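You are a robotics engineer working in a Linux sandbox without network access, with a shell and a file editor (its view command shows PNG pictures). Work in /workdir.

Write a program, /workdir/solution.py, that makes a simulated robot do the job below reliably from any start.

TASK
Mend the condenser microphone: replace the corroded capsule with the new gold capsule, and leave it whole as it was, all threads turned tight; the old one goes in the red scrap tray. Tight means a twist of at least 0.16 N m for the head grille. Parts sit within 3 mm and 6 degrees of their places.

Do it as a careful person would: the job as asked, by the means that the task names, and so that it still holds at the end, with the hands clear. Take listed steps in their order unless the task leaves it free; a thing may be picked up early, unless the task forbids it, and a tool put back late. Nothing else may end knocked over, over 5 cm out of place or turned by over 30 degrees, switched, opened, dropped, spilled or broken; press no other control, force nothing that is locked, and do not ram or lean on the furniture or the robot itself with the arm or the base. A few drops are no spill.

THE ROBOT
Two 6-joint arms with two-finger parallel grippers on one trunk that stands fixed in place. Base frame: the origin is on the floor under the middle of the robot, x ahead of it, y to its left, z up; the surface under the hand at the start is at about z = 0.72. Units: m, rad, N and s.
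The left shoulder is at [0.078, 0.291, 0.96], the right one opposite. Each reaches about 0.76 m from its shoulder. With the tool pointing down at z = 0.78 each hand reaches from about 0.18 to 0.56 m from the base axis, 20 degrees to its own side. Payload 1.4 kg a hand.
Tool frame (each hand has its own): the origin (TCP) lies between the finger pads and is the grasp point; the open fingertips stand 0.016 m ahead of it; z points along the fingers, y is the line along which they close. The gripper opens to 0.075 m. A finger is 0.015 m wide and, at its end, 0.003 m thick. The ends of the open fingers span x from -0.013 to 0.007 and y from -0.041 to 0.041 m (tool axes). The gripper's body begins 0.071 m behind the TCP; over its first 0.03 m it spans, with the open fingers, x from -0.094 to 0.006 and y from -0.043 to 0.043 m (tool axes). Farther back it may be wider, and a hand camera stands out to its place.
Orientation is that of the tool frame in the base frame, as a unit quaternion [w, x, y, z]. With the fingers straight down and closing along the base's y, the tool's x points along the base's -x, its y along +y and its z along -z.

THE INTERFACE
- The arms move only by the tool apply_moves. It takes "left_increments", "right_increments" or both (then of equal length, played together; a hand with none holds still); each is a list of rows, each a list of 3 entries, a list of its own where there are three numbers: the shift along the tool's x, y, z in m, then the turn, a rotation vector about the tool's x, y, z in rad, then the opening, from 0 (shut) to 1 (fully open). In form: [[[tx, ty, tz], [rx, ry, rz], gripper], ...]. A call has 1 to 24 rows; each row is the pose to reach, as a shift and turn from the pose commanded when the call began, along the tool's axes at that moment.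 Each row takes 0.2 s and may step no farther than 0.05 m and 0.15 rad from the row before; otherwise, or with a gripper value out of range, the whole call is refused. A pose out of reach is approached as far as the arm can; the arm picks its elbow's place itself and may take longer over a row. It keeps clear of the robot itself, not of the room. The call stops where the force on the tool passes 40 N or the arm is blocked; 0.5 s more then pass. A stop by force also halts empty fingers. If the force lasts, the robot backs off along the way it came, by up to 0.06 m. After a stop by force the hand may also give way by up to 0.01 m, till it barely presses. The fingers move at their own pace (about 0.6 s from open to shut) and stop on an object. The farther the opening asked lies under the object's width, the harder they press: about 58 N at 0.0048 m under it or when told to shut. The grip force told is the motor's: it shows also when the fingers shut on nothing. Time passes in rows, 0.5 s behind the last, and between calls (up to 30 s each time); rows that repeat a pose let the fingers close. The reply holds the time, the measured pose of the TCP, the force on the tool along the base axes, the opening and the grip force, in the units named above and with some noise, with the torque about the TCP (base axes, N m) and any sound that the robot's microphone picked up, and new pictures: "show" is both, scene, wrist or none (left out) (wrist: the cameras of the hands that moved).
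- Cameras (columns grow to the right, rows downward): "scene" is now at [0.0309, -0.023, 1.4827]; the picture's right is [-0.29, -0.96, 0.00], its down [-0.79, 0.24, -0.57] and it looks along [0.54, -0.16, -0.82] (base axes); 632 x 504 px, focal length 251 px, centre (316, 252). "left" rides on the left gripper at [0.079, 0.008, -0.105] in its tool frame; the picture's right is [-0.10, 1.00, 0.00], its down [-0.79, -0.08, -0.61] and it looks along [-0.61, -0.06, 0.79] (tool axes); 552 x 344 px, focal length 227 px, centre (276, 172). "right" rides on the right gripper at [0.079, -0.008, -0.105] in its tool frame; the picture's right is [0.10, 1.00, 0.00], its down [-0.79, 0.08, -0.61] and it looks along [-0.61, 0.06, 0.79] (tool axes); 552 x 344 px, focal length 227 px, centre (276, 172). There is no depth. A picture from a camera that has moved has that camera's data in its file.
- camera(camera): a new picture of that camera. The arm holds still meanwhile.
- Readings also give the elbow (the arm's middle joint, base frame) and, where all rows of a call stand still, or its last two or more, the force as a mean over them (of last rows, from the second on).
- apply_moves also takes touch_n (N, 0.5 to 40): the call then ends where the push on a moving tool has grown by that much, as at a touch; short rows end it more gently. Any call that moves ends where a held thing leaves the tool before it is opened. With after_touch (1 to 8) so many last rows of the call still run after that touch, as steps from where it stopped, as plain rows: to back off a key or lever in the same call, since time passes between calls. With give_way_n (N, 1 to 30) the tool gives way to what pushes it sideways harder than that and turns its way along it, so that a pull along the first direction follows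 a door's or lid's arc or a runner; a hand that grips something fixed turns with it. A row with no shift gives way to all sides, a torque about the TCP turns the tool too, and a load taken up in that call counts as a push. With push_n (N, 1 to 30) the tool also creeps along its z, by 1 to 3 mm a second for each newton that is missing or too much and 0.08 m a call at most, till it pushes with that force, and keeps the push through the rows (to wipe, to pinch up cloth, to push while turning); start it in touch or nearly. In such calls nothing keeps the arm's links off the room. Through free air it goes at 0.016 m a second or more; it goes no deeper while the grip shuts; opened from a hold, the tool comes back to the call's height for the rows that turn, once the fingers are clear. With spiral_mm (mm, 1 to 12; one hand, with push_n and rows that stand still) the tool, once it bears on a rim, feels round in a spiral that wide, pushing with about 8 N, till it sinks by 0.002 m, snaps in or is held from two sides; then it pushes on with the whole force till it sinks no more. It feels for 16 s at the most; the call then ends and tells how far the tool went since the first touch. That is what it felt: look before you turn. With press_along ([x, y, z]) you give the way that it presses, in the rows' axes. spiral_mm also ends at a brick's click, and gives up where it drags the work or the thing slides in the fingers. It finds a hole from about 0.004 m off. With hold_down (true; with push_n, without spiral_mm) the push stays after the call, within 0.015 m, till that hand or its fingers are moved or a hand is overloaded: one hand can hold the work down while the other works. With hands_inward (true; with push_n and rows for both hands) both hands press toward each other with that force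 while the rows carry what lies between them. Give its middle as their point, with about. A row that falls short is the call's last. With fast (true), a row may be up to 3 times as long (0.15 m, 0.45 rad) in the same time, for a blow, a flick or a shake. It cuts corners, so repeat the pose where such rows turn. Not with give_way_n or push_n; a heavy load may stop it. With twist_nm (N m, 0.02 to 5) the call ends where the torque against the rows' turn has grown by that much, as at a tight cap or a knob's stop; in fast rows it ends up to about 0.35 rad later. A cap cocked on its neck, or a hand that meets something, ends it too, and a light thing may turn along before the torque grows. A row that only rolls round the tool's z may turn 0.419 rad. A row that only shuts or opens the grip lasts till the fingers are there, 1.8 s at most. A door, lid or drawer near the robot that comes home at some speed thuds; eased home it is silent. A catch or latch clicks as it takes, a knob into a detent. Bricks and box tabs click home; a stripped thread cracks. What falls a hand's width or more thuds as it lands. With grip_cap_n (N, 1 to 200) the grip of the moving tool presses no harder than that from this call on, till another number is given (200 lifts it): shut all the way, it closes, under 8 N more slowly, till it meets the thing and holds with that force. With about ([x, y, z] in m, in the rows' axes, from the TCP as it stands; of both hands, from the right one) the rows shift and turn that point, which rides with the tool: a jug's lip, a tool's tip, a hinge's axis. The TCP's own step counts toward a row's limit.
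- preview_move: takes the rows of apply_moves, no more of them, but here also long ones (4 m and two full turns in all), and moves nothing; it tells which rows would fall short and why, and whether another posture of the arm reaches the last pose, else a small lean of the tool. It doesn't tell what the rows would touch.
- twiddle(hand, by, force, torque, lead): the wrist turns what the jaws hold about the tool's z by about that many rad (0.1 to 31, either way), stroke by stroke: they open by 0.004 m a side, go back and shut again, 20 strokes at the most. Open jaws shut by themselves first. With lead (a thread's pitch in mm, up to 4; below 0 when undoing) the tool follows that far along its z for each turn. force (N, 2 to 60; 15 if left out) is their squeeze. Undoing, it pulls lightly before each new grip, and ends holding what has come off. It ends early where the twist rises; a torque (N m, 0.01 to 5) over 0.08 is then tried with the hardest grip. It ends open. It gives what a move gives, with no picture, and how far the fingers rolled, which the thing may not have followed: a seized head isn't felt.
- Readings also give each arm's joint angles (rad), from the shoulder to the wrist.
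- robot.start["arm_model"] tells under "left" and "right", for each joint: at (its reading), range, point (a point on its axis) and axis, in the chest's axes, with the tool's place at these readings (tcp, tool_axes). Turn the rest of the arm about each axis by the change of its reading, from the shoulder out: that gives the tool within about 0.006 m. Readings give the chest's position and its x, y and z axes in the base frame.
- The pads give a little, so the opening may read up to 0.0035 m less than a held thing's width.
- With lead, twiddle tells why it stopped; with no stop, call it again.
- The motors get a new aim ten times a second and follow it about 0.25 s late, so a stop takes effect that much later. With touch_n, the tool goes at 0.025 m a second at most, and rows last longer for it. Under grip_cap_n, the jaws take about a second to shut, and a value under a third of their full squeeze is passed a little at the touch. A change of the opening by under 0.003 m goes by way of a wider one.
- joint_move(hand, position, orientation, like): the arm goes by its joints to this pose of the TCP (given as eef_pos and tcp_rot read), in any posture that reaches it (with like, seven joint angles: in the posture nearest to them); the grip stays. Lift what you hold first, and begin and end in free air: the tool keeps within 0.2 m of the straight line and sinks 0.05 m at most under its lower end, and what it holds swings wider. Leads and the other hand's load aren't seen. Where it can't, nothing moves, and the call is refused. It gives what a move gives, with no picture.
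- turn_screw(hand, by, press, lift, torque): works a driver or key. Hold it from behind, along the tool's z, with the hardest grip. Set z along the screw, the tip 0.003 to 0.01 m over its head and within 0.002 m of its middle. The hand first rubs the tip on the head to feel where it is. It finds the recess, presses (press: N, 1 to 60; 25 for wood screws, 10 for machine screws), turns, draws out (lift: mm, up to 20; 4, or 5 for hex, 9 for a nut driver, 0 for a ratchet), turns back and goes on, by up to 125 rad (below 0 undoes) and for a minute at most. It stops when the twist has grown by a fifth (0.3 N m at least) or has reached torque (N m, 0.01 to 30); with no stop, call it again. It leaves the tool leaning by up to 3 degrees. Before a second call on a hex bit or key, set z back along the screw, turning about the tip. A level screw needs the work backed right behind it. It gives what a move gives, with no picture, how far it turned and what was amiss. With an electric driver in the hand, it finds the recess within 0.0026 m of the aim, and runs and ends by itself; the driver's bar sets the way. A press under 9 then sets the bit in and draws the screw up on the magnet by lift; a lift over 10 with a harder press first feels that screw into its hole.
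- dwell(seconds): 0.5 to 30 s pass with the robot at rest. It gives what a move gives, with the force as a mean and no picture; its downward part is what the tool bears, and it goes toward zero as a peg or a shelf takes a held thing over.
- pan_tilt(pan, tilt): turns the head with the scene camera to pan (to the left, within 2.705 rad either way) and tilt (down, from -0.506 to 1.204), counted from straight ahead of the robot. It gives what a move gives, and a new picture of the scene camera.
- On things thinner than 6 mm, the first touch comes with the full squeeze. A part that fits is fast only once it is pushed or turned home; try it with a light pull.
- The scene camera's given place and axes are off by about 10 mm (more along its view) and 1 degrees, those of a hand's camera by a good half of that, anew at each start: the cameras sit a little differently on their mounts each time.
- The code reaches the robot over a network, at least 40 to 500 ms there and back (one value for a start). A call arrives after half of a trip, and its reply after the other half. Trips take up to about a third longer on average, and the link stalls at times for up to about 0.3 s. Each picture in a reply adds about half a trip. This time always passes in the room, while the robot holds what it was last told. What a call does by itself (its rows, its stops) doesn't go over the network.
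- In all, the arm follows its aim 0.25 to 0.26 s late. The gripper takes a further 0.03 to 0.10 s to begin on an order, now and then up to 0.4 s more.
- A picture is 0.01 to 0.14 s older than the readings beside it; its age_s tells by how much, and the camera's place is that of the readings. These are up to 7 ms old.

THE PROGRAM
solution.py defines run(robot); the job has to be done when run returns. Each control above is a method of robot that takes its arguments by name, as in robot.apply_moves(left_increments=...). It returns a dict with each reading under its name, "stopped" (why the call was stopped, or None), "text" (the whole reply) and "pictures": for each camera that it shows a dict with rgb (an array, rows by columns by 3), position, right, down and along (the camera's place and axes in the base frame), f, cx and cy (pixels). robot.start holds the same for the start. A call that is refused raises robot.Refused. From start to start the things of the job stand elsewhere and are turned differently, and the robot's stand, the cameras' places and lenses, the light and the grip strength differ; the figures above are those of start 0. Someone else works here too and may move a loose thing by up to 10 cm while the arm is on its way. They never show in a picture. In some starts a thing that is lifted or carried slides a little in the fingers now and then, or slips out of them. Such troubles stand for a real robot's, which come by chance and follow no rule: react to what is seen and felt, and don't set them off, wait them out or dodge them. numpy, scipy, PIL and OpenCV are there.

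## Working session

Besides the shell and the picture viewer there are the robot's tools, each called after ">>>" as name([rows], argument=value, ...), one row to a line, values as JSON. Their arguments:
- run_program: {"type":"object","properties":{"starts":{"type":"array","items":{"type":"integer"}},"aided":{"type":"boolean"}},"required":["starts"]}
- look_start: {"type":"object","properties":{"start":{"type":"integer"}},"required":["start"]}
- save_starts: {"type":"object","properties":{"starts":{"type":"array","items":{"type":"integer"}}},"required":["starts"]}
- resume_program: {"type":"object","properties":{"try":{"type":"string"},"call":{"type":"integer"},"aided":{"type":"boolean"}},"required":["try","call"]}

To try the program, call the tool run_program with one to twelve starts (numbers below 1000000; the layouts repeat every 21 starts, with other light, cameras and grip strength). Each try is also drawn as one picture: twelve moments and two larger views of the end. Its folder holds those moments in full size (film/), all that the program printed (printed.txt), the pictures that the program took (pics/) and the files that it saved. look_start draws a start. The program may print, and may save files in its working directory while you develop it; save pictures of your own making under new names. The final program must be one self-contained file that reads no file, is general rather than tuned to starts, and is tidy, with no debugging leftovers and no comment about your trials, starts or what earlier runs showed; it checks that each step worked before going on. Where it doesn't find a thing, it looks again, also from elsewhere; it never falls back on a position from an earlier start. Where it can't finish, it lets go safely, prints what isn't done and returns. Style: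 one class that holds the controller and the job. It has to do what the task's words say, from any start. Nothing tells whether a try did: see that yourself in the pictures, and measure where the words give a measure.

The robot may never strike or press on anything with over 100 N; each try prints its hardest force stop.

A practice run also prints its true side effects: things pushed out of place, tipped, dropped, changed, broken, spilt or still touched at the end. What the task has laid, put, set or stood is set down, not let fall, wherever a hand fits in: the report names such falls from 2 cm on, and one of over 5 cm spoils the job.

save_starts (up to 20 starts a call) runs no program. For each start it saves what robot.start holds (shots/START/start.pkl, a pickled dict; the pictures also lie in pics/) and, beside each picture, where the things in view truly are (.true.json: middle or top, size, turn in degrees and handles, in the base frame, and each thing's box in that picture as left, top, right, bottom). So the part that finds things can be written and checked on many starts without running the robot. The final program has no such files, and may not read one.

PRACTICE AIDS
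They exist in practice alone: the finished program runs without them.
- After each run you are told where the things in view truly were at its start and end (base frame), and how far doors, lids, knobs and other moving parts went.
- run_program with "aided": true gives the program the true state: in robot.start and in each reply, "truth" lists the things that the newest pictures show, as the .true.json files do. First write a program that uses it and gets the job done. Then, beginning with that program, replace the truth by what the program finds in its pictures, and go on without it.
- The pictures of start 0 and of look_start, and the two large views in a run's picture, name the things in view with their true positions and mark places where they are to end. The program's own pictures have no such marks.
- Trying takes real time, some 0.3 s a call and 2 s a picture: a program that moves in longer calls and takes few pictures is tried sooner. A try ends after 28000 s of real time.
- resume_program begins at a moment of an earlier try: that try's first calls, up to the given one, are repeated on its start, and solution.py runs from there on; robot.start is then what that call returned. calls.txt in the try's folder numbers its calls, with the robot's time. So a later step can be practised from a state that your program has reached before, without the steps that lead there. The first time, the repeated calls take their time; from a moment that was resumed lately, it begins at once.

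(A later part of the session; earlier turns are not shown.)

View /workdir/runs/020_start0/film.png

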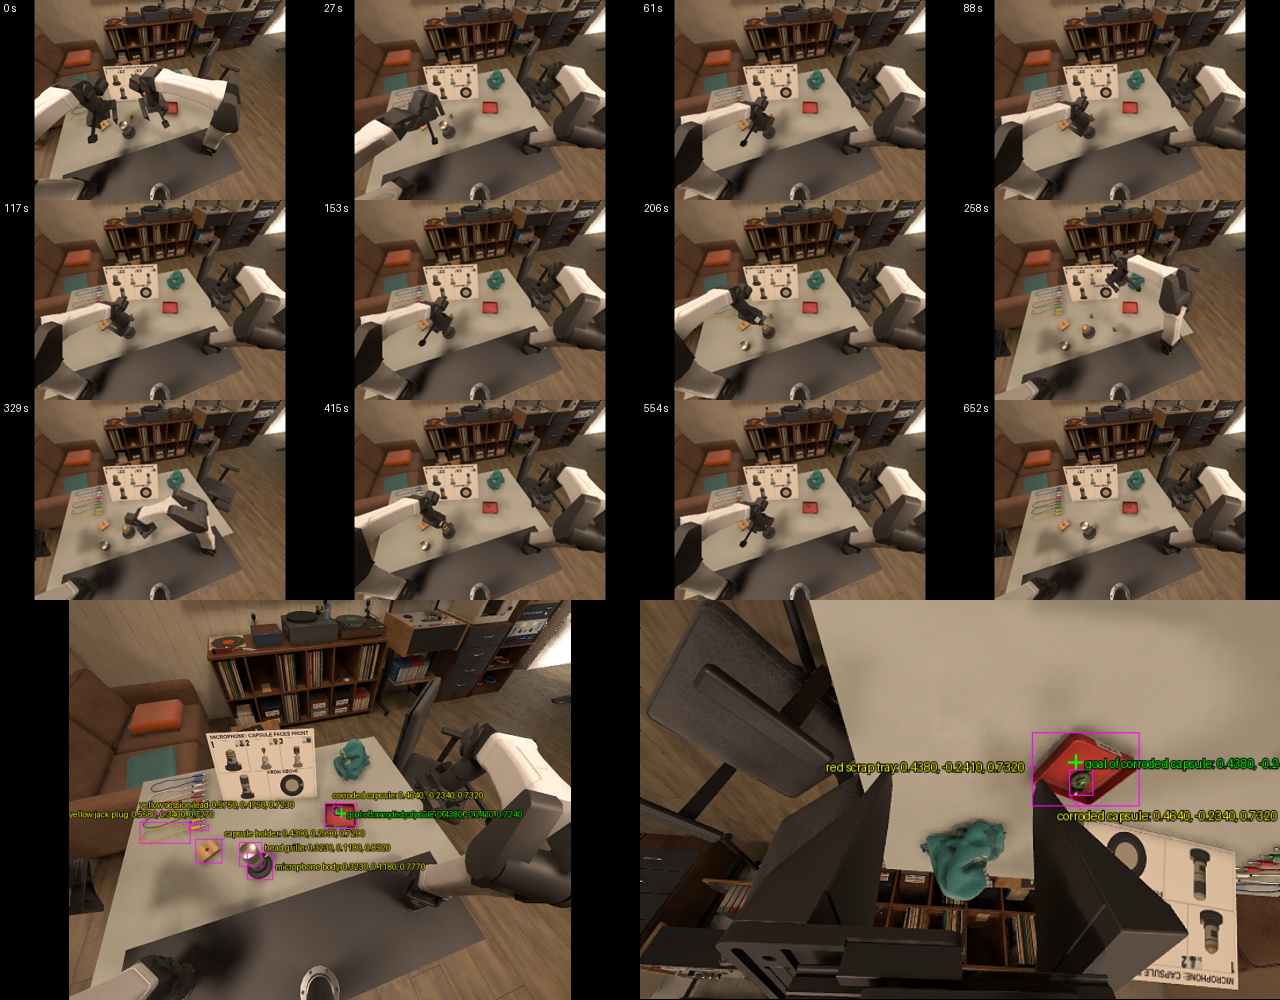

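```bash
cd /workdir; grep -v -E "roll  |grasp grille" runs/020_start3/dev.txt | cut -c1-200 | head -70; echo; grep -v -E "roll  |grasp grille" runs/020_start10/dev.txt | cut -c1-200 | sed -n 14,48p
```

```text
[14 t=45] search microphone 13 (np.float64(0.72), array([0.5232, 0.2076, 0.7153]), 'T[0.524, 0.206, 0.777] y-106.0 t0 d[-0.1  1.8 -5.2] yaw10 tilt0.8')
[14 t=45] search gold capsule 13 (np.float64(0.82), array([0.5349, 0.4206, 0.7467]), 'T[0.536, 0.419, 0.744] y-11.0 t0 d[-1.1  1.7 -4.8] yaw-7 tilt0.1')
[14 t=45] search_tray  -> True
[14 t=45] SURVEY 0.7150977093333774 mic T[0.524, 0.206, 0.777] y-106.0 t0 d[-0.1  1.8 -5.4] yaw10 tilt0.8 gold [0.5349 0.4206 0.7467] tray [0.54   0.06   0.7151] cpu 7
[14 t=45] == ADVANCE [('micr', 'table', False), ('gril', 'thread', False), ('corr', 'mic', False), ('gold', 'table', False)] cpu 7
[14 t=45] unscrew
[14 t=45]  straddle left
[14 t=45]   take_over left
[15 t=56]   go  0.075   p [0.4858 0.2166 0.9206] z [ 0.032 -0.025 -0.999] dq [  0  22 -16  20  19  11] roll -0.011 F [-6.9, 2.1, -2.6] w 0.075
[16 t=57]   track microphone True sup 0.90 moved [-1.8  1.4  1.1] T[0.524, 0.206, 0.777] y-106.0 t0 d[-1.9  3.  -4.3] yaw-0 tilt0.8
[17 t=60]   come_down  0.075    p [0.4812 0.2192 0.8428] z [ 0.008 -0.011 -1.   ] dq [  0   8 -10   2  10   3] roll -0.003 F [-4.9, 0.0, -0.7] w 0.075
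[18 t=62]   track microphone True sup 0.86 moved [1.2 0.3 1.1] T[0.524, 0.206, 0.777] y-106.0 t0 d[-1.3  3.5 -3.2] yaw1 tilt0.3
[21 t=77]   settle  miss [ 0.   0.2 -0.6]  p [0.4807 0.2214 0.8403] z [ 0.001 -0.    -1.   ] dq [-1 -2 -6  1 -1  1] roll 0.0 F [-1.0, -0.2, -1.0] w 0.075
[50 t=158]  comes_free   True p [0.4806 0.2238 0.8533] z [-0.004  0.01  -1.   ] dq [  0 -13  -6   1  -1 -14] roll -0.028 F [2.6, -0.8, -1.3] w 0.0491
[51 t=160]  lift 0.068   p [0.4819 0.2239 0.9198] z [-0.002  0.012 -1.   ] dq [ 0 -6 -5  6 -3  1] roll -0.028 F [-1.0, -0.4, -1.1] w 0.0491
[52 t=162]  hold grille sup 0.69 [-46.7  -0.4  -7.2] up [-0.024  0.007 -1.   ] T[0.524, 0.207, 0.933] y-4.0 t1 d[ 2.4  2.7 -6.1] yaw0 tilt1.7
[52 t=162]  track microphone True sup 0.71 moved [-0.9  1.   1.6] T[0.524, 0.207, 0.777] y-106.0 t0 d[-2.1  3.5 -1.6] yaw2 tilt0.4
[52 t=162]  rider corroded capsule True sup 0.73 rel [  0.2  -0.2 137.4] T[0.524, 0.207, 0.85] y-106.0 t0 d[-1.4  3.6 -1.2] yaw77 tilt0.3
[52 t=162] == ADVANCE [('micr', 'table', False), ('gril', 'hand', False), ('corr', 'mic', False), ('gold', 'table', False)] cpu 8
[52 t=162] set_down left 
[53 t=166]  go    p [0.3201 0.1522 0.8034] z [ 0.033 -0.009 -0.999] dq [  2  12  14 -22   3   7] roll 0.268 F [0.7, 0.6, 1.6] w 0.0491
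[53 t=166]  land left  table
[54 t=169]   come_down  0.045    p [0.3134 0.1555 0.7467] z [ 0.014  0.001 -1.   ] dq [ 1 -8 -8 -2  3  3] roll 0.271 F [-0.7, 0.0, 0.0] w 0.0491
[55 t=170]   hold grille sup 0.65 [-46.8  -0.3  -7. ] up [-0.027  0.006 -1.   ] T[0.357, 0.14, 0.76] y-4.0 t2 d[ 1.   1.1 -5.4] yaw-0 tilt0.7
[56 t=172]   lower 0.0099   p [0.3093 0.1574 0.741 ] z [-0.004  0.011 -1.   ] dq [ 1 36 -8 -2  3  4] roll 0.271 F [-2.3, 2.1, 4.3] w 0.0491
[57 t=174]   let_go table 0.07   p [0.3049 0.1596 0.7357] z [-0.024  0.022 -0.999] dq [ 0 16 -8 -4  3  4] roll 0.27 F [-2.0, 1.8, 1.3] w 0.0701
[58 t=177]   lift 0.075   p [0.3078 0.1591 0.8115] z [-0.02   0.018 -1.   ] dq [ 3 -5  3  0  1  4] roll 0.267 F [1.0, -0.8, -0.7] w 0.0701
[59 t=178]  track grille True sup 0.90 moved [-1.6  0.8  2.9] T[0.354, 0.142, 0.753] y-4.0 t0 d[-1.7  1.8 -2.4] yaw1 tilt0.9
[59 t=178] == ADVANCE [('micr', 'table', False), ('gril', 'table', False), ('corr', 'mic', False), ('gold', 'table', False)] cpu 8
[59 t=178] plan left corroded capsule in_tray (np.float64(0.76), array([-0.002,  0.   ,  0.006]), array([-0.89,  0.  , -0.45])) 0.6s
[59 t=178] take_over left
[59 t=178] pick left corroded capsule 
[60 t=183]  go  0.054   p [0.5199 0.2095 0.9286] z [ 0.878 -0.187 -0.441] dq [-10  13  17 -23 -22 -16] roll 0.082 F [-0.2, -0.3, 2.2] w 0.0545
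[61 t=184]  track microphone False sup 0.00 moved [0. 0. 0.] T[0.524, 0.207, 0.777] y-106.0 t0 d[-2.1  3.5 -1.6] yaw2 tilt0.4
[61 t=184]  search microphone 1 None
[61 t=184] !! Setback the microphone is not where it was
[61 t=184] == ADVANCE [('micr', 'lost', False), ('gril', 'table', False), ('corr', 'mic', False), ('gold', 'table', False)] cpu 9
[61 t=184] take_over left
[61 t=184] find microphone
[62 t=188]  go  0.075   p [0.2696 0.2209 0.9634] z [ 0.132 -0.045 -0.99 ] dq [ 15  -9 -28  21  21  23] roll 0.208 F [0.6, 0.7, -2.1] w 0.075
[64 t=192]  go  0.075   p [0.3622 0.0296 0.9755] z [ 0.246  0.134 -0.96 ] dq [12 13 -9 16 24 23] roll 1.398 F [-2.7, 3.9, -3.4] w 0.075
[66 t=198]  go  0.075   p [0.4161 0.4216 0.9647] z [ 0.176 -0.261 -0.949] dq [ -2 -27   8 -24 -22 -17] roll -1.145 F [4.3, 2.2, 1.2] w 0.075
[67 t=199]  search microphone 3 (np.float64(0.82), array([0.5226, 0.2096, 0.7151]), 'T[0.524, 0.207, 0.777] y-106.0 t0 d[-1.2  2.6 -5.4] yaw-1 tilt0.2')
[67 t=199] == ADVANCE [('micr', 'table', False), ('gril', 'table', False), ('corr', 'mic', False), ('gold', 'table', False)] cpu 10
[67 t=199] plan left corroded capsule in_tray (np.float64(0.76), array([-0.002,  0.   ,  0.006]), array([-0.89,  0.  , -0.45])) 0.5s
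[67 t=199] take_over left
[67 t=199] pick left corroded capsule 
[68 t=204]  go  0.054   p [0.5206 0.2091 0.9235] z [ 0.87  -0.216 -0.442] dq [  4  10  16 -22  21  15] roll 0.052 F [-0.2, 0.9, 1.8] w 0.054
[69 t=205]  track microphone False sup 0.00 moved [0. 0. 0.] T[0.524, 0.207, 0.777] y-106.0 t0 d[-1.2  2.6 -5.4] yaw-1 tilt0.2
[69 t=205]  search microphone 1 None
[69 t=205] !! Setback the microphone is not where it was
[69 t=205] == ADVANCE [('micr', 'lost', False), ('gril', 'table', False), ('corr', 'mic', False), ('gold', 'table', False)] cpu 11
[69 t=205] take_over left
[69 t=205] find microphone
[70 t=209]  go  0.075   p [0.2703 0.2174 0.9646] z [ 0.138 -0.048 -0.989] dq [  2 -10 -22  22  19  10] roll 0.22 F [0.4, 0.8, -1.1] w 0.075
[72 t=214]  go  0.075   p [0.3611 0.0258 0.9778] z [ 0.254  0.132 -0.958] dq [ 2 12  2 11 19 11] roll 1.41 F [-3.1, 3.0, -1.2] w 0.075
[74 t=219]  go  0.075   p [0.4174 0.4216 0.9634] z [ 0.179 -0.258 -0.949] dq [ -4 -27   3 -14 -24 -18] roll -1.144 F [5.4, 2.2, 2.3] w 0.075
[75 t=220]  search microphone 3 (np.float64(0.82), array([0.5228, 0.2096, 0.7152]), 'T[0.524, 0.207, 0.777] y-106.0 t0 d[-1.1  2.5 -5.3] yaw-2 tilt0.1')
[75 t=220] == ADVANCE [('micr', 'table', False), ('gril', 'table', False), ('corr', 'mic', False), ('gold', 'table', False)] cpu 11
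[75 t=220] plan left corroded capsule in_tray (np.float64(0.76), array([-0.002,  0.   ,  0.006]), array([-0.89,  0.  , -0.45])) 0.6s
[75 t=220] take_over left
[75 t=220] pick left corroded capsule 
[76 t=226]  go  0.054   p [0.5197 0.2091 0.9246] z [ 0.872 -0.215 -0.439] dq [  4  16  11 -20  20  11] roll 0.057 F [0.4, 0.4, 2.7] w 0.0536
[77 t=227]  track microphone False sup 0.00 moved [0. 0. 0.] T[0.524, 0.207, 0.777] y-106.0 t0 d[-1.1  2.5 -5.3] yaw-2 tilt0.1
[77 t=227]  search microphone 1 None
[77 t=227] !! Setback the microphone is not where it was
[77 t=227] == ADVANCE [('micr', 'lost', False), ('gril', 'table', False), ('corr', 'mic', False), ('gold', 'table', False)] cpu 12
[77 t=227] take_over left
[77 t=227] find microphone
[78 t=231]  go  0.075   p [0.2718 0.2183 0.962 ] z [ 0.128 -0.043 -0.991] dq [  7 -25 -20  24  19  14] roll 0.216 F [0.5, 0.8, -2.6] w 0.0745

[50 t=151]  comes_free   True p [0.4968 0.2284 0.8481] z [-0.008  0.016 -1.   ] dq [  2 -19 -13  -3  -2  -9] roll -0.035 F [2.6, -0.2, -2.2] w 0.0495
[51 t=153]  lift 0.068   p [0.4965 0.2285 0.9106] z [ 0.061  0.004 -0.998] dq [  1 -20   2  -6   1   0] roll -0.035 F [4.7, 0.2, 1.1] w 0.0495
[52 t=154]  hold grille sup 0.70 [-46.4  -0.7  -5.6] up [-0.028  0.022 -0.999] T[0.535, 0.228, 0.93] y-12.0 t5 d[  6.6  -8.8 -11.1] yaw0 tilt1.8
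[52 t=154]  track microphone True sup 0.75 moved [0.2 2.6 1.4] T[0.542, 0.227, 0.777] y-114.0 t0 d[-1.6 -8.7 -5. ] yaw1 tilt0.5
[52 t=154]  rider corroded capsule True sup 0.82 rel [  0.2   0.2 139.1] T[0.542, 0.227, 0.85] y-114.0 t0 d[-0.9 -8.1 -2.9] yaw65 tilt0.3
[52 t=154] == ADVANCE [('micr', 'table', False), ('gril', 'hand', False), ('corr', 'mic', False), ('gold', 'table', False)] cpu 8
[52 t=154] set_down left 
[53 t=159]  go    p [0.3472 0.163  0.8018] z [ 0.049 -0.015 -0.999] dq [  6  12  17 -24  10 -11] roll -0.117 F [0.3, 0.0, 0.6] w 0.0495
[53 t=159]  land left  table
[54 t=161]   come_down  0.045    p [0.3419 0.1659 0.7455] z [ 0.035 -0.005 -0.999] dq [ 5 -4 -7 -1  8 -4] roll -0.124 F [-1.1, 2.5, -1.3] w 0.0495
[55 t=162]   hold grille sup 0.70 [-45.8  -0.7  -6.4] up [-0.02   0.024 -1.   ] T[0.379, 0.149, 0.762] y-34.0 t3 d[ 0.8 -8.4 -8.5] yaw-22 tilt0.9
[56 t=164]   lower 0.0146   p [0.3376 0.1679 0.7386] z [ 0.014  0.005 -1.   ] dq [ 4 39 -5 -2  7 -3] roll -0.126 F [-3.2, 1.5, 5.7] w 0.0496
[57 t=166]   let_go table 0.07   p [0.3329 0.1701 0.7322] z [-0.006  0.016 -1.   ] dq [ 4 17 -6 -2  7 -3] roll -0.126 F [-1.5, 0.0, 1.0] w 0.0695
[58 t=168]   lift 0.075   p [0.335  0.1699 0.8096] z [-0.004  0.014 -1.   ] dq [ 3 -9  4 -7  0  0] roll -0.127 F [1.5, -0.6, -0.7] w 0.0695
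[59 t=169]  track grille True sup 0.81 moved [-0.6  0.8  2.4] T[0.376, 0.151, 0.753] y-34.0 t0 d[-1.1 -7.8 -5.2] yaw-22 tilt0.6
[59 t=169] == ADVANCE [('micr', 'table', False), ('gril', 'table', False), ('corr', 'mic', False), ('gold', 'table', False)] cpu 9
[59 t=169] plan left corroded capsule in_tray (np.float64(1.23), array([-0.002,  0.   ,  0.006]), array([-0.95,  0.  , -0.32])) 0.6s
[59 t=169] take_over left
[59 t=169] pick left corroded capsule 
[60 t=175]  go  0.054   p [0.5381 0.2175 0.9296] z [ 0.868 -0.398 -0.297] dq [-14  19   7 -15 -21 -11] roll -0.133 F [-0.3, -1.0, 2.9] w 0.0536
[61 t=176]  track microphone False sup 0.00 moved [0. 0. 0.] T[0.542, 0.227, 0.777] y-114.0 t0 d[-1.6 -8.7 -5. ] yaw1 tilt0.5
[61 t=176]  search microphone 1 None
[61 t=176] !! Setback the microphone is not where it was
[61 t=176] == ADVANCE [('micr', 'lost', False), ('gril', 'table', False), ('corr', 'mic', False), ('gold', 'table', False)] cpu 10
[61 t=176] take_over left
[61 t=176] find microphone
[62 t=180]  go  0.075   p [0.2702 0.2193 0.9632] z [ 0.135 -0.039 -0.99 ] dq [  6 -21 -24  23  13  11] roll 0.122 F [1.1, 0.8, -1.3] w 0.0746
[64 t=184]  go  0.075   p [0.3591 0.032  0.979 ] z [ 0.257  0.134 -0.957] dq [  9  30 -31  22  16  17] roll 1.306 F [-3.6, 4.8, -2.5] w 0.0746
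[66 t=189]  go  0.075   p [0.4202 0.4198 0.9683] z [ 0.189 -0.263 -0.946] dq [ -6 -34  22 -23 -15 -16] roll -1.244 F [5.7, 0.9, 0.9] w 0.0746
[67 t=190]  search microphone 3 (np.float64(0.75), array([0.5413, 0.2187, 0.7087]), 'T[0.542, 0.227, 0.777] y-114.0 t0 d[  0.1  -8.2 -11.8] yaw0 tilt0.8')
[67 t=190] == ADVANCE [('micr', 'table', False), ('gril', 'table', False), ('corr', 'mic', False), ('gold', 'table', False)] cpu 10
[67 t=190] plan left corroded capsule in_tray (np.float64(1.23), array([-0.002,  0.   ,  0.006]), array([-0.95,  0.  , -0.32])) 0.7s
[67 t=190] take_over left
[67 t=190] pick left corroded capsule 
[68 t=195]  go  0.054   p [0.5425 0.2274 0.9248] z [ 0.873 -0.388 -0.295] dq [  9  23  10 -20 -10   6] roll -0.15 F [0.2, 2.0, 1.9] w 0.0537
```

```bash
cd /workdir; grep -v -E "roll  |grasp grille" runs/020_start5/dev.txt | cut -c1-190 | sed -n '1,5p;28,200p' | grep -v -E "come_down|  go |take_over"
```

```text
[14 t=44] search microphone 13 (np.float64(0.81), array([0.4785, 0.0374, 0.722 ]), 'T[0.5, 0.049, 0.777] y-96.0 t0 d[-21.  -11.5   1.5] yaw3 tilt0.6')
[14 t=44] search gold capsule 13 (np.float64(0.78), array([ 0.4553, -0.0662,  0.7543]), 'T[0.478, -0.055, 0.744] y-145.0 t0 d[-22.7 -11.2   2.8] yaw31 tilt0.1')
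[14 t=44] search_tray  -> True
[14 t=44] SURVEY 0.7220857320796067 mic T[0.5, 0.049, 0.777] y-96.0 t0 d[-21.  -11.5   1.6] yaw3 tilt0.6 gold [ 0.4553 -0.0662  0.7543] tray [ 0.456  -0.312   0.7221] cpu 7
[14 t=44] == ADVANCE [('micr', 'table', False), ('gril', 'thread', False), ('corr', 'mic', False), ('gold', 'table', False)] cpu 7
[59 t=178]  track grille True sup 0.81 moved [-0.9  0.6  3. ] T[0.352, 0.152, 0.753] y10.0 t0 d[-21.5  -7.9   3.3] yaw5 tilt0.6
[59 t=178] == ADVANCE [('micr', 'table', False), ('gril', 'table', False), ('corr', 'mic', False), ('gold', 'table', False)] cpu 9
[59 t=178] plan left corroded capsule in_tray None 1.0s
[59 t=178] plan right corroded capsule in_tray (np.float64(0.64), array([-0.002,  0.   ,  0.006]), array([-0.61,  0.  , -0.8 ])) 0.1s
[73 t=225]  search microphone 13 (np.float64(0.69), array([0.5079, 0.047 , 0.7208]), 'T[0.5, 0.05, 0.777] y-94.0 t0 d[ 8.1 -3.3  0.3] yaw2 tilt0.4')
[73 t=225] pick right corroded capsule 
[76 t=239]  track microphone True sup 0.84 moved [ 2.3 -1.2  1.2] T[0.5, 0.05, 0.777] y-94.0 t0 d[-16.6 -15.8   5.9] yaw-6 tilt0.1
[76 t=239]  rider corroded capsule True sup 0.88 rel [  0.1  -0.2 138.2] T[0.5, 0.05, 0.85] y-94.0 t0 d[-16.6 -15.9   7.1] yaw87 tilt0.5
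[78 t=244]  track microphone True sup 0.81 moved [-1.  -0.1  1.2] T[0.5, 0.05, 0.777] y-94.0 t0 d[-17.5 -16.2   7.1] yaw-1 tilt0.4
[78 t=244]  rider corroded capsule True sup 0.97 rel [  0.7  -0.  137.5] T[0.5, 0.05, 0.85] y-94.0 t0 d[-16.5 -16.7   7.6] yaw82 tilt0.2
[80 t=254]  settle  0.0015 2 miss [0.2 1.2 3.8]  p [0.4781 0.0327 0.8649] z [ 0.6   -0.086 -0.795] dq [  1  -2 -12   8   0   2] roll 0.846 F [2.7, 3.2, 0.5] w 0.0541
[81 t=255]  track microphone True sup 0.74 moved [-0.5  0.8  0.4] T[0.5, 0.05, 0.777] y-94.0 t0 d[-18.1 -15.4   7.5] yaw-5 tilt0.3
[81 t=255]  rider corroded capsule True sup 0.94 rel [  0.4  -0.  137.6] T[0.5, 0.05, 0.85] y-94.0 t0 d[-17.5 -15.9   8.1] yaw83 tilt0.4
[82 t=261]  settle  0.0015 2 miss [ 0.3 -0.8  2.5]  p [0.477  0.0355 0.8667] z [ 0.597 -0.07  -0.799] dq [  0 -10   0   1   2  -1] roll 0.836 F [1.3, 1.2, -1.0] w 0.0541
[83 t=262]  track microphone True sup 0.76 moved [-0.4  0.9 -0.1] T[0.5, 0.05, 0.777] y-94.0 t0 d[-18.5 -14.5   7.4] yaw2 tilt0.4
[83 t=262]  rider corroded capsule True sup 0.96 rel [  0.4  -0.1 137.5] T[0.5, 0.05, 0.85] y-94.0 t0 d[-17.9 -15.    7.9] yaw85 tilt0.3
[85 t=273]  settle  0.0015 2 miss [-0.8  0.4  1.1]  p [0.4776 0.035  0.8678] z [ 0.603 -0.054 -0.796] dq [  1 -15  -6   2  -1   1] roll 0.801 F [0.3, 1.3, -0.5] w 0.0541
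[85 t=273]  badge 175
[86 t=274]  grasp corroded capsule   p [0.4776 0.0349 0.8679] z [ 0.603 -0.055 -0.796] dq [  1 -16  -4  -1  -1   1] roll 0.801 F [-0.6, 0.4, 0.2] w 0.0328
[87 t=277]   > apply_moves heard: pop
[87 t=277]  lift 0.06   p [0.4782 0.0352 0.9279] z [ 0.605 -0.054 -0.795] dq [  1 -14  -7   5  -1   1] roll 0.799 F [-4.5, -4.1, -3.2] w 0.0328
[88 t=278]  hold corroded capsule sup 0.96 [-4.   0.2  6.3] up [-0.59   0.    -0.808] T[0.501, 0.051, 0.911] y-94.0 t0 d[-15.6 -15.3   7.7] yaw84 tilt1.4
[88 t=278] scrap right 
[90 t=284]  hold corroded capsule sup 0.76 [-2.8  0.2  4.8] up [-0.579  0.003 -0.816] T[0.485, -0.293, 0.826] y-131.0 t44 d[-17.6 -18.4   4.9] yaw47 tilt42.9
[90 t=284]  search_tray  -> True
[90 t=284]  land right  lost
[92 t=288]   hold corroded capsule sup 0.67 [-2.  -0.1  4.1] up [-0.55  -0.009 -0.835] T[0.477, -0.298, 0.756] y-132.0 t47 d[-17.7 -18.2   5.6] yaw45 tilt43.5
[93 t=291]   lower 0.0183   p [ 0.4572 -0.3188  0.7615] z [-0.152  0.126 -0.98 ] dq [ -3  31 -11   5 -10  -8] roll 0.702 F [-4.3, -0.1, 0.7] w 0.0328
[94 t=292]   let_go lost 0.0525   p [ 0.4564 -0.3186  0.7597] z [-0.157  0.126 -0.979] dq [ -3  25  -8   3 -10  -8] roll 0.702 F [-6.4, 0.4, 0.7] w 0.0528
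[95 t=295]   lift 0.075   p [ 0.4553 -0.318   0.8342] z [-0.161  0.126 -0.979] dq [ -1 -13 -10   1  -1   0] roll 0.702 F [6.4, -1.0, 0.2] w 0.0528
[97 t=298]  lies_in_tray  -> True
[97 t=298] == ADVANCE [('micr', 'table', False), ('gril', 'table', False), ('corr', 'tray', True), ('gold', 'table', False)] cpu 18
[97 t=298] plan left gold capsule in_socket (np.float64(0.91), array([-0.002,  0.   ,  0.012]), array([-0.34,  0.2 , -0.92])) 0.2s
[98 t=302] pick left gold capsule 
[101 t=310]  track gold capsule True sup 0.94 moved [-0.5 -2.4  1.3] T[0.478, -0.055, 0.744] y-145.0 t0 d[-23.2 -13.5   4.1] yaw34 tilt0.2
[103 t=315]  track gold capsule True sup 0.85 moved [-0.8 -0.9  0.8] T[0.478, -0.055, 0.744] y-145.0 t0 d[-24.  -14.4   4.8] yaw33 tilt0.4
[105 t=325]  settle  0.0015 2 miss [ 1.8 -2.1  3.5]  p [ 0.4472 -0.0635  0.7633] z [ 0.336 -0.178 -0.925] dq [ -2  -3 -17   7  -1   0] roll -0.257 F [1.9, -0.9, -0.2] w 0.0543
[106 t=326]  track gold capsule True sup 0.93 moved [1.5 0.6 0.8] T[0.478, -0.055, 0.744] y-145.0 t0 d[-22.5 -13.8   5.6] yaw34 tilt0.4
[108 t=337]  settle  0.0015 2 miss [-2.   1.1 -3.7]  p [ 0.4524 -0.0661  0.7712] z [ 0.341 -0.182 -0.922] dq [  0   0   8 -11   2  -1] roll -0.251 F [1.8, -1.8, 0.3] w 0.0543
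[109 t=338]  track gold capsule True sup 0.87 moved [ 0.5  0.8 -0.6] T[0.478, -0.055, 0.744] y-145.0 t0 d[-22.  -12.9   5.1] yaw34 tilt0.5
[110 t=343]  settle  0.0015 2 miss [-0.2  0.5  0.8]  p [ 0.4512 -0.0647  0.7662] z [ 0.34  -0.18  -0.923] dq [-2 -3  3 -4 -2 -3] roll -0.257 F [-0.2, 1.1, 0.4] w 0.0543
[111 t=345]  grasp gold capsule   p [ 0.4512 -0.0647  0.7662] z [ 0.34  -0.18  -0.923] dq [-2 -3  3 -4 -2 -3] roll -0.257 F [-0.9, 1.0, -0.1] w 0.032
[112 t=348]  lift 0.06   p [ 0.4499 -0.061   0.8154] z [ 0.328 -0.168 -0.93 ] dq [  2 -16 -10   4   1  -1] roll -0.258 F [3.4, -3.4, -0.8] w 0.032
[113 t=348]  hold gold capsule sup 0.93 [-1.1  0.  10.3] up [-0.322  0.202 -0.925] T[0.475, -0.052, 0.793] y-145.0 t1 d[-21.3 -11.5   5.6] yaw33 tilt0.8
[113 t=348] plug_in left 
[113 t=348]  approach_mic left  0.045 0.113
[115 t=354]   hold gold capsule sup 0.93 [-1.2 -0.  10.5] up [-0.319  0.204 -0.926] T[0.499, 0.041, 0.909] y-95.0 t1 d[-16.7 -10.5   3.5] yaw84 tilt1.8
[115 t=354]   track microphone True sup 0.92 moved [ 0.2  3.  -2. ] T[0.5, 0.05, 0.777] y-94.0 t0 d[-18.6 -11.    5.5] yaw-2 tilt0.1
[115 t=354]   badge None
[116 t=356]  enter left  0.113 0.11
[117 t=362]   settle  0.002 2 miss [-0.6  1.1  1.2]  p [0.478  0.0359 0.8844] z [ 0.352  0.149 -0.924] dq [-1 -4  1  1  4 -1] roll 0.45 F [-3.7, 4.1, -2.0] w 0.032
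[118 t=363]   hold gold capsule sup 0.93 [-1.7 -0.1 11. ] up [-0.346  0.201 -0.917] T[0.502, 0.049, 0.864] y-94.0 t0 d[-18.6 -12.1   3.4] yaw84 tilt1.1
[118 t=363]   track microphone True sup 0.88 moved [-1.2 -0.9 -1.5] T[0.5, 0.05, 0.777] y-94.0 t0 d[-19.6 -11.8   4. ] yaw-2 tilt0.2
[118 t=363]   badge -182
[122 t=384]   trim 0.113 foot [  2.2  -1.6 117.1] miss [ 1.38 -1.01]  p [0.4778 0.0356 0.8827] z [ 0.35   0.147 -0.925] dq [-1 -4 -4  4  2 -1] roll 0.45 F [1.6, -1.3, 0.3] w 0.032
[123 t=386]   lower 0.0111 foot [  0.5  -0.1 109.8]  p [0.4766 0.0368 0.8755] z [ 0.338  0.156 -0.928] dq [-1 32 -8  6  2 -1] roll 0.45 F [-2.2, 1.5, 1.2] w 0.032
[124 t=387]   hold gold capsule sup 0.88 [-1.7 -0.1 11.2] up [-0.354  0.201 -0.913] T[0.5, 0.05, 0.856] y-94.0 t1 d[-18.4 -11.7   2.1] yaw84 tilt2.4
[124 t=387]   track microphone True sup 0.89 moved [ 0.3  0.5 -1.8] T[0.5, 0.05, 0.777] y-94.0 t0 d[-19.2 -11.4   2.2] yaw-2 tilt0.2
[125 t=389]   lift 0.008   p [0.4772 0.0373 0.8858] z [ 0.341  0.155 -0.927] dq [ 0  0  6 -5  2 -1] roll 0.45 F [1.6, -2.7, 0.6] w 0.032
[127 t=399]   settle  0.002 2 miss [-0.1 -0.9  0.9]  p [0.476  0.0376 0.8818] z [ 0.381  0.16  -0.911] dq [ 0 -9  0 -4  0 -1] roll 0.471 F [0.8, -1.0, -0.9] w 0.032
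[128 t=400]   hold gold capsule sup 0.89 [-1.7 -0.  11.1] up [-0.349  0.206 -0.914] T[0.5, 0.05, 0.861] y-93.0 t2 d[-18.1 -11.    3.9] yaw84 tilt0.8
[128 t=400]   track microphone True sup 0.89 moved [0.9 0.  1. ] T[0.5, 0.05, 0.777] y-94.0 t0 d[-18.4 -11.3   3.3] yaw-5 tilt0.2
[128 t=400]   badge -179
[129 t=406]   settle  0.002 2 miss [-1.5  1.2  0. ]  p [0.4785 0.0348 0.8836] z [ 0.362  0.198 -0.911] dq [ 0 -8 -1  5  1 -1] roll 0.596 F [4.4, -2.8, 0.6] w 0.032
[130 t=407]   hold gold capsule sup 0.92 [-1.7  0.  11.1] up [-0.349  0.204 -0.915] T[0.502, 0.048, 0.862] y-87.0 t2 d[-17.9 -11.1   4.6] yaw91 tilt1.0
[130 t=407]   track microphone True sup 0.90 moved [0.3 0.2 0.6] T[0.5, 0.05, 0.777] y-94.0 t0 d[-18.2 -11.1   3.9] yaw7 tilt0.1
[130 t=407]   badge -192
[132 t=418]   settle  0.002 2 miss [ 0.9 -0.3  0.2]  p [0.4759 0.0378 0.884 ] z [ 0.39   0.117 -0.913] dq [ -1 -11  -4  -3   4  -1] roll 0.354 F [3.5, -2.9, 0.3] w 0.032
[133 t=418]   hold gold capsule sup 0.89 [-1.6  0.  10.8] up [-0.363  0.208 -0.908] T[0.499, 0.05, 0.863] y-100.0 t0 d[-17.6 -11.4   4.2] yaw78 tilt0.8
[133 t=418]   track microphone True sup 0.90 moved [ 0.1 -1.7  0.1] T[0.5, 0.048, 0.777] y-97.0 t0 d[-18.1 -10.8   4. ] yaw-3 tilt0.2
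[133 t=418]   badge 175
[137 t=440]   trim 0.113 foot [ -0.7   0.3 121.4] miss [-2.42  1.49]  p [0.476  0.0373 0.8867] z [ 0.39   0.113 -0.914] dq [  0  -9   5 -12   1  -1] roll 0.354 F [0.1, -0.2, -0.4] w 0.032
[138 t=442]   lower 0.0154 foot [ -3.1   1.4 111.7]  p [0.4743 0.038  0.877 ] z [ 0.375  0.123 -0.919] dq [-1 28  1 -9  1 -1] roll 0.354 F [-3.2, 2.4, 2.1] w 0.032
[139 t=447]   wiggle  foot [  2.4  -1.2 111.9]  p [0.4789 0.0356 0.8771] z [ 0.391  0.114 -0.913] dq [ 0 27  2 12 -1  0] roll 0.354 F [-0.3, 0.3, 2.6] w 0.032
[140 t=448]   hold gold capsule sup 0.88 [-2.   0.  11.4] up [-0.388  0.213 -0.897] T[0.503, 0.047, 0.858] y-100.0 t0 d[-18.1 -10.7   2. ] yaw78 tilt2.3
[140 t=448]   track microphone True sup 0.87 moved [-1.1  0.2 -1.4] T[0.5, 0.048, 0.777] y-97.0 t0 d[-19.1 -10.6   2.6] yaw-2 tilt0.2
[141 t=450]   lift 0.008   p [0.479  0.0355 0.8855] z [ 0.393  0.114 -0.912] dq [-1 -9 -5  0  1 -1] roll 0.354 F [1.7, -1.2, 0.5] w 0.032
[143 t=461]   settle  0.002 2 miss [-1.1 -0.6  1. ]  p [0.4763 0.0358 0.8818] z [ 0.413  0.173 -0.894] dq [  2 -10   1  -3   2   1] roll 0.498 F [0.3, -0.4, -1.1] w 0.032
[144 t=462]   hold gold capsule sup 0.92 [-1.7  0.1 11. ] up [-0.373  0.213 -0.903] T[0.501, 0.048, 0.861] y-92.0 t3 d[-18.4 -10.5   4.3] yaw85 tilt1.5
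[144 t=462]   track microphone True sup 0.89 moved [1.2 0.4 0.9] T[0.5, 0.048, 0.777] y-97.0 t0 d[-18.  -10.3   3.5] yaw6 tilt0.2
[144 t=462]   badge -193
[145 t=467]   settle  0.002 2 miss [-0.3  0.6 -1.1]  p [0.477  0.0359 0.8847] z [ 0.426  0.11  -0.898] dq [ 0 -5 -2 -1  0 -3] roll 0.341 F [-0.2, 0.1, -0.6] w 0.032
[146 t=468]   hold gold capsule sup 0.92 [-1.6  0.  10.8] up [-0.362  0.208 -0.908] T[0.501, 0.047, 0.864] y-101.0 t2 d[-17.8 -10.4   4.1] yaw77 tilt1.6
[146 t=468]   track microphone True sup 0.90 moved [-0.5 -0.5  0.2] T[0.5, 0.048, 0.777] y-97.0 t0 d[-18.5 -10.8   3.7] yaw-3 tilt0.2
[146 t=468]   badge 175
[148 t=479]   settle  0.002 2 miss [0.4 0.2 2.6]  p [0.4763 0.035  0.8812] z [ 0.388  0.165 -0.907] dq [ -1  -6 -13   4   1  -4] roll 0.486 F [-3.3, 1.7, -1.6] w 0.032
[149 t=480]   hold gold capsule sup 0.91 [-1.7  0.  11. ] up [-0.375  0.209 -0.903] T[0.501, 0.048, 0.86] y-93.0 t1 d[-18.7 -11.5   4.4] yaw85 tilt0.5
[149 t=480]   track microphone True sup 0.89 moved [ 0.2 -0.1 -0.1] T[0.5, 0.048, 0.777] y-97.0 t0 d[-18.3 -10.9   3.5] yaw-1 tilt0.2
[149 t=480]   badge -187
[153 t=501]   trim 0.113 foot [  2.9  -0.5 120.7] miss [1.39 0.67]  p [0.4787 0.0354 0.8855] z [ 0.395  0.166 -0.904] dq [ 1 -7  4 -7  1 -3] roll 0.485 F [2.4, -2.7, 1.1] w 0.032
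[154 t=503]   lower 0.0147 foot [ -0.9  -0.1 108.6]  p [0.4757 0.0353 0.8736] z [ 0.376  0.176 -0.91 ] dq [-2 28 -1 -4  4 -3] roll 0.485 F [-1.9, 0.4, 0.2] w 0.032
[155 t=504]   hold gold capsule sup 0.89 [-2.3 -0.1 11.8] up [-0.42   0.208 -0.883] T[0.5, 0.049, 0.854] y-93.0 t1 d[-18.3 -12.    2.1] yaw84 tilt4.0
[155 t=504]   track microphone True sup 0.88 moved [-1.  -0.4 -1. ] T[0.5, 0.048, 0.777] y-97.0 t0 d[-19.2 -11.3   2.5] yaw3 tilt0.2
[156 t=507]   > apply_moves heard: snap
[156 t=507]  press 4 foot [ -1.7  -0.4 104.6]  p [0.4751 0.0344 0.869 ] z [ 0.369  0.175 -0.913] dq [ -1  37   3  17 -13   4] roll 0.486 F [-6.3, 6.2, 2.6] w 0.032
[158 t=509]  let_go mic 0.054   p [0.4762 0.0349 0.8713] z [ 0.373  0.176 -0.911] dq [ 1 -3 -6 -2 -2 -2] roll 0.486 F [0.1, -0.9, -1.4] w 0.0541
[159 t=512]  lift 0.05   p [0.4768 0.0341 0.9313] z [ 0.389  0.165 -0.907] dq [-1 14 -8  0  0 -2] roll 0.485 F [-4.0, 4.1, -2.0] w 0.0541
[160 t=513]  track microphone True sup 0.91 moved [ 0.  -0.4  1.9] T[0.5, 0.048, 0.777] y-97.0 t0 d[-19.2 -11.7   4.4] yaw-3 tilt0.2
[160 t=513]  rider gold capsule True sup 0.94 rel [  0.3  -0.1 137.3] T[0.5, 0.048, 0.85] y-93.0 t0 d[-18.9 -11.6   4.7] yaw85 tilt0.6
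[160 t=513] == ADVANCE [('micr', 'table', False), ('gril', 'table', False), ('corr', 'tray', True), ('gold', 'mic', np.True_)] cpu 23
[160 t=513] plan left grille on_boss (np.float64(0.48), array([-0.008,  0.   ,  0.004]), array([-0.3 ,  0.  , -0.96])) 0.6s
[160 t=513] pick left grille 
[162 t=518]  track grille True sup 0.77 moved [ 0.6  0.2 -0.1] T[0.352, 0.152, 0.753] y10.0 t0 d[-20.8  -7.6   3.2] yaw5 tilt0.7
[164 t=523]  track grille True sup 0.69 moved [ 0.8 -0.3 -0. ] T[0.352, 0.152, 0.753] y10.0 t0 d[-20.   -7.9   3.2] yaw0 tilt1.0
[166 t=529]  lift 0.075   p [0.3266 0.149  0.8369] z [ 0.224 -0.185 -0.957] dq [-1 -1 -5 -4  0 -1] roll -0.201 F [0.6, 0.0, -1.2] w 0.0533
[167 t=530]  hold grille sup 0.55 [-6.6  0.1  3.9] up [-0.294  0.01  -0.956] T[0.352, 0.152, 0.831] y10.0 t0 d[-19.5  -7.8   3.9] yaw-0 tilt0.5
[167 t=530] put_on left 
[167 t=530]  approach_mic left  0.075 0.105
[169 t=536]   hold grille sup 0.60 [-6.4 -0.1  3.9] up [-0.279  0.003 -0.96 ] T[0.505, 0.053, 0.94] y-11.0 t2 d[-20.4 -13.    4.5] yaw-21 tilt2.1
[169 t=536]   track microphone True sup 0.88 moved [-2.6 -2.7 -0.3] T[0.5, 0.048, 0.777] y-97.0 t0 d[-21.5 -14.3   4.1] yaw-0 tilt0.5
[169 t=536]   badge None
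[170 t=540]  enter left  0.105 0.1047
[172 t=550]   settle  0.002 2 miss [ 0.5 -0.7  5.4]  p [0.476  0.0405 0.8651] z [ 0.134 -0.246 -0.96 ] dq [  1 -25  -2  -4   0   0] roll -0.541 F [2.2, -0.4, -1.1] w 0.0533
[173 t=551]   hold grille sup 0.50 [-5.9 -0.1  4.3] up [-0.304 -0.006 -0.953] T[0.5, 0.047, 0.857] y-12.0 t3 d[-20.9 -12.7   5.7] yaw-22 tilt1.6
[173 t=551]   track microphone True sup 0.83 moved [ 1.  -0.3 -0.5] T[0.5, 0.048, 0.777] y-98.0 t0 d[-20.5 -14.5   3.5] yaw-5 tilt0.5
[173 t=551]   badge None
[175 t=562]   settle  0.002 2 miss [ 0.7 -1.  -0.4]  p [0.4769 0.0405 0.8708] z [ 0.145 -0.277 -0.95 ] dq [  2 -15  -2  -7   0   1] roll -0.543 F [1.6, -0.8, -0.7] w 0.0533
[176 t=563]   hold grille sup 0.53 [-5.8 -0.2  4.2] up [-0.304 -0.007 -0.953] T[0.5, 0.045, 0.863] y-12.0 t1 d[-20.1 -10.7   5.7] yaw-22 tilt0.7
[176 t=563]   track microphone True sup 0.88 moved [ 0.5  1.8 -0.4] T[0.5, 0.048, 0.777] y-98.0 t0 d[-20.  -12.8   3.2] yaw3 tilt0.5
[176 t=563]   badge None
[180 t=585]   trim 0.105 foot [  2.   -1.6 114. ] miss [ 0.12 -0.25]  p [0.4788 0.0402 0.8731] z [ 0.155 -0.274 -0.949] dq [  0 -14   4  -8   0   1] roll -0.543 F [1.1, -0.9, -2.2] w 0.0533
[181 t=587]   lower 0.0133 foot [  0.5  -0.6 107.4]  p [0.4776 0.041  0.8666] z [ 0.143 -0.269 -0.953] dq [ 1 24  1 -6  2  0] roll -0.542 F [-1.8, 1.4, -0.7] w 0.0533
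[182 t=592]   wiggle  foot [ -0.6  -0.3 103.9]  p [0.4766 0.041  0.8631] z [ 0.137 -0.264 -0.955] dq [ 0 16  1 -6  1 -1] roll -0.541 F [-2.6, 0.6, 0.9] w 0.0533
[183 t=593]   hold grille sup 0.51 [-5.7 -0.1  4.1] up [-0.323 -0.001 -0.946] T[0.501, 0.047, 0.857] y-11.0 t3 d[-21.4 -11.9   3.8] yaw-22 tilt1.5
[183 t=593]   track microphone True sup 0.83 moved [-1.2 -0.8 -0.9] T[0.5, 0.048, 0.777] y-98.0 t0 d[-21.1 -13.5   2.3] yaw-4 tilt0.6
[184 t=595]   lift 0.008   p [0.4756 0.0417 0.8654] z [ 0.135 -0.262 -0.956] dq [  1 -17 -21  11   0   1] roll -0.541 F [0.9, 1.0, -1.3] w 0.0533
[185 t=600]   settle  0.002 2 miss [-0.4  0.7 -1.1]  p [0.4777 0.0396 0.87  ] z [ 0.163 -0.294 -0.942] dq [  0 -13  -2  -3  -1   0] roll -0.545 F [1.8, -0.6, -0.7] w 0.0528
[186 t=601]   hold grille sup 0.63 [-5.6 -0.1  8.4] up [-0.306  0.001 -0.952] T[0.502, 0.045, 0.86] y-6.0 t2 d[-20.5 -12.6   3.9] yaw-23 tilt1.9
[186 t=601]   track microphone True sup 0.86 moved [0.9 0.1 1.1] T[0.5, 0.048, 0.777] y-98.0 t0 d[-20.3 -13.5   3.4] yaw-3 tilt0.4
[186 t=601]   badge None
[187 t=607]   settle  0.002 2 miss [ 1.7 -0.4 -0.4]  p [0.4756 0.0416 0.8747] z [ 0.148 -0.276 -0.95 ] dq [  0 -10  -7  -7   0   0] roll -0.545 F [-2.0, 0.9, -2.2] w 0.0528
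[188 t=608]   hold grille sup 0.63 [-5.5 -0.1  8.3] up [-0.305  0.    -0.952] T[0.5, 0.047, 0.865] y-6.0 t1 d[-20.7 -12.5   3.6] yaw-23 tilt0.6
[188 t=608]   track microphone True sup 0.85 moved [-0.3 -0.8 -0.4] T[0.5, 0.048, 0.777] y-98.0 t0 d[-20.6 -14.2   3. ] yaw-3 tilt0.5
[188 t=608]   badge None
[190 t=619]   trim 0.105 foot [  1.8  -0.6 113. ] miss [-0.04  0.41]  p [0.4774 0.0408 0.876 ] z [ 0.154 -0.281 -0.947] dq [  1 -11  -2  -8   3   1] roll -0.546 F [0.2, 0.0, -1.6] w 0.0528
[191 t=621]   lower 0.0123 foot [ -0.2  -0.5 105.7]  p [0.4759 0.0408 0.8688] z [ 0.141 -0.275 -0.951] dq [ 0 24 -4 -6  3  0] roll -0.545 F [-2.7, 1.6, 0.4] w 0.0528
[192 t=626]   wiggle  foot [ -1.4   0.5 102.1]  p [0.475  0.0416 0.8653] z [ 0.134 -0.27  -0.953] dq [ 0 16 -4 -8  3 -1] roll -0.545 F [-3.1, 3.4, 0.5] w 0.0528
[193 t=628]   hold grille sup 0.67 [-5.5  0.   8.1] up [-0.307  0.004 -0.952] T[0.5, 0.048, 0.856] y-6.0 t0 d[-21.4 -13.1   3.1] yaw-22 tilt0.7
[193 t=628]   track microphone True sup 0.89 moved [-1.2 -0.  -0.7] T[0.5, 0.048, 0.777] y-98.0 t0 d[-21.7 -14.3   2.3] yaw-4 tilt0.5
[195 t=631]  let_go mic 0.075   p [0.4755 0.0416 0.8666] z [ 0.136 -0.272 -0.953] dq [  0 -10  -3  -8   0   0] roll -0.545 F [-1.2, -0.3, -0.4] w 0.0746
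[196 t=634]  lift 0.075   p [0.4783 0.0411 0.9526] z [ 0.158 -0.287 -0.945] dq [ 3  2 11 -8  2  1] roll -0.546 F [-4.1, 2.0, -1.6] w 0.0746
[196 t=634] == ADVANCE [('micr', 'table', False), ('gril', 'mic', False), ('corr', 'tray', True), ('gold', 'mic', np.True_)] cpu 30
[196 t=634] screw_down
[196 t=634]  straddle left
[198 t=638]   track microphone True sup 0.92 moved [1.5 1.  0.6] T[0.5, 0.048, 0.777] y-98.0 t0 d[-20.4 -13.5   2.9] yaw0 tilt0.3
[200 t=642]   track microphone True sup 0.87 moved [-0.   0.4  0.1] T[0.5, 0.048, 0.777] y-98.0 t0 d[-20.5 -12.9   3.1] yaw0 tilt0.3
[203 t=658]   settle  miss [ 1.1 -1.4  4.3]  p [0.4409 0.0594 0.8416] z [-0.008  0.005 -1.   ] dq [  3 -11  -6   6   1   2] roll -0.002 F [-1.4, -0.3, -0.7] w 0.0746
[226 t=737]   > apply_moves stopped in row 20 (left hand): the torque grew by the amount asked; the commanded pose is now the measured one
[228 t=739]  tighten   0.3659696799852192 p [0.4763 0.079  0.8452] z [-0.003 -0.    -1.   ] dq [  3 -12  12  -4   3  -5] roll -0.946 F [6.2, -2.1, 0.7] w 0.0491
[231 t=746]  lift 0.075   p [0.4356 0.0598 0.9123] z [ 0.032 -0.023 -0.999] dq [  3 -20 -16  -6   1 -30] roll 0.044 F [-0.6, 1.4, -1.9] w 0.0749
[232 t=746]  track microphone True sup 0.85 moved [ 1.2 -0.6  0.7] T[0.501, 0.048, 0.777] y-99.0 t0 d[-20.3 -13.6   3.7] yaw3 tilt0.2
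[232 t=746]  rider grille True sup 0.89 rel [  0.    0.3 131.5] T[0.501, 0.048, 0.852] y-7.0 t0 d[-20.1 -13.1   3.7] yaw-17 tilt0.7
[232 t=746] stand_clear
```

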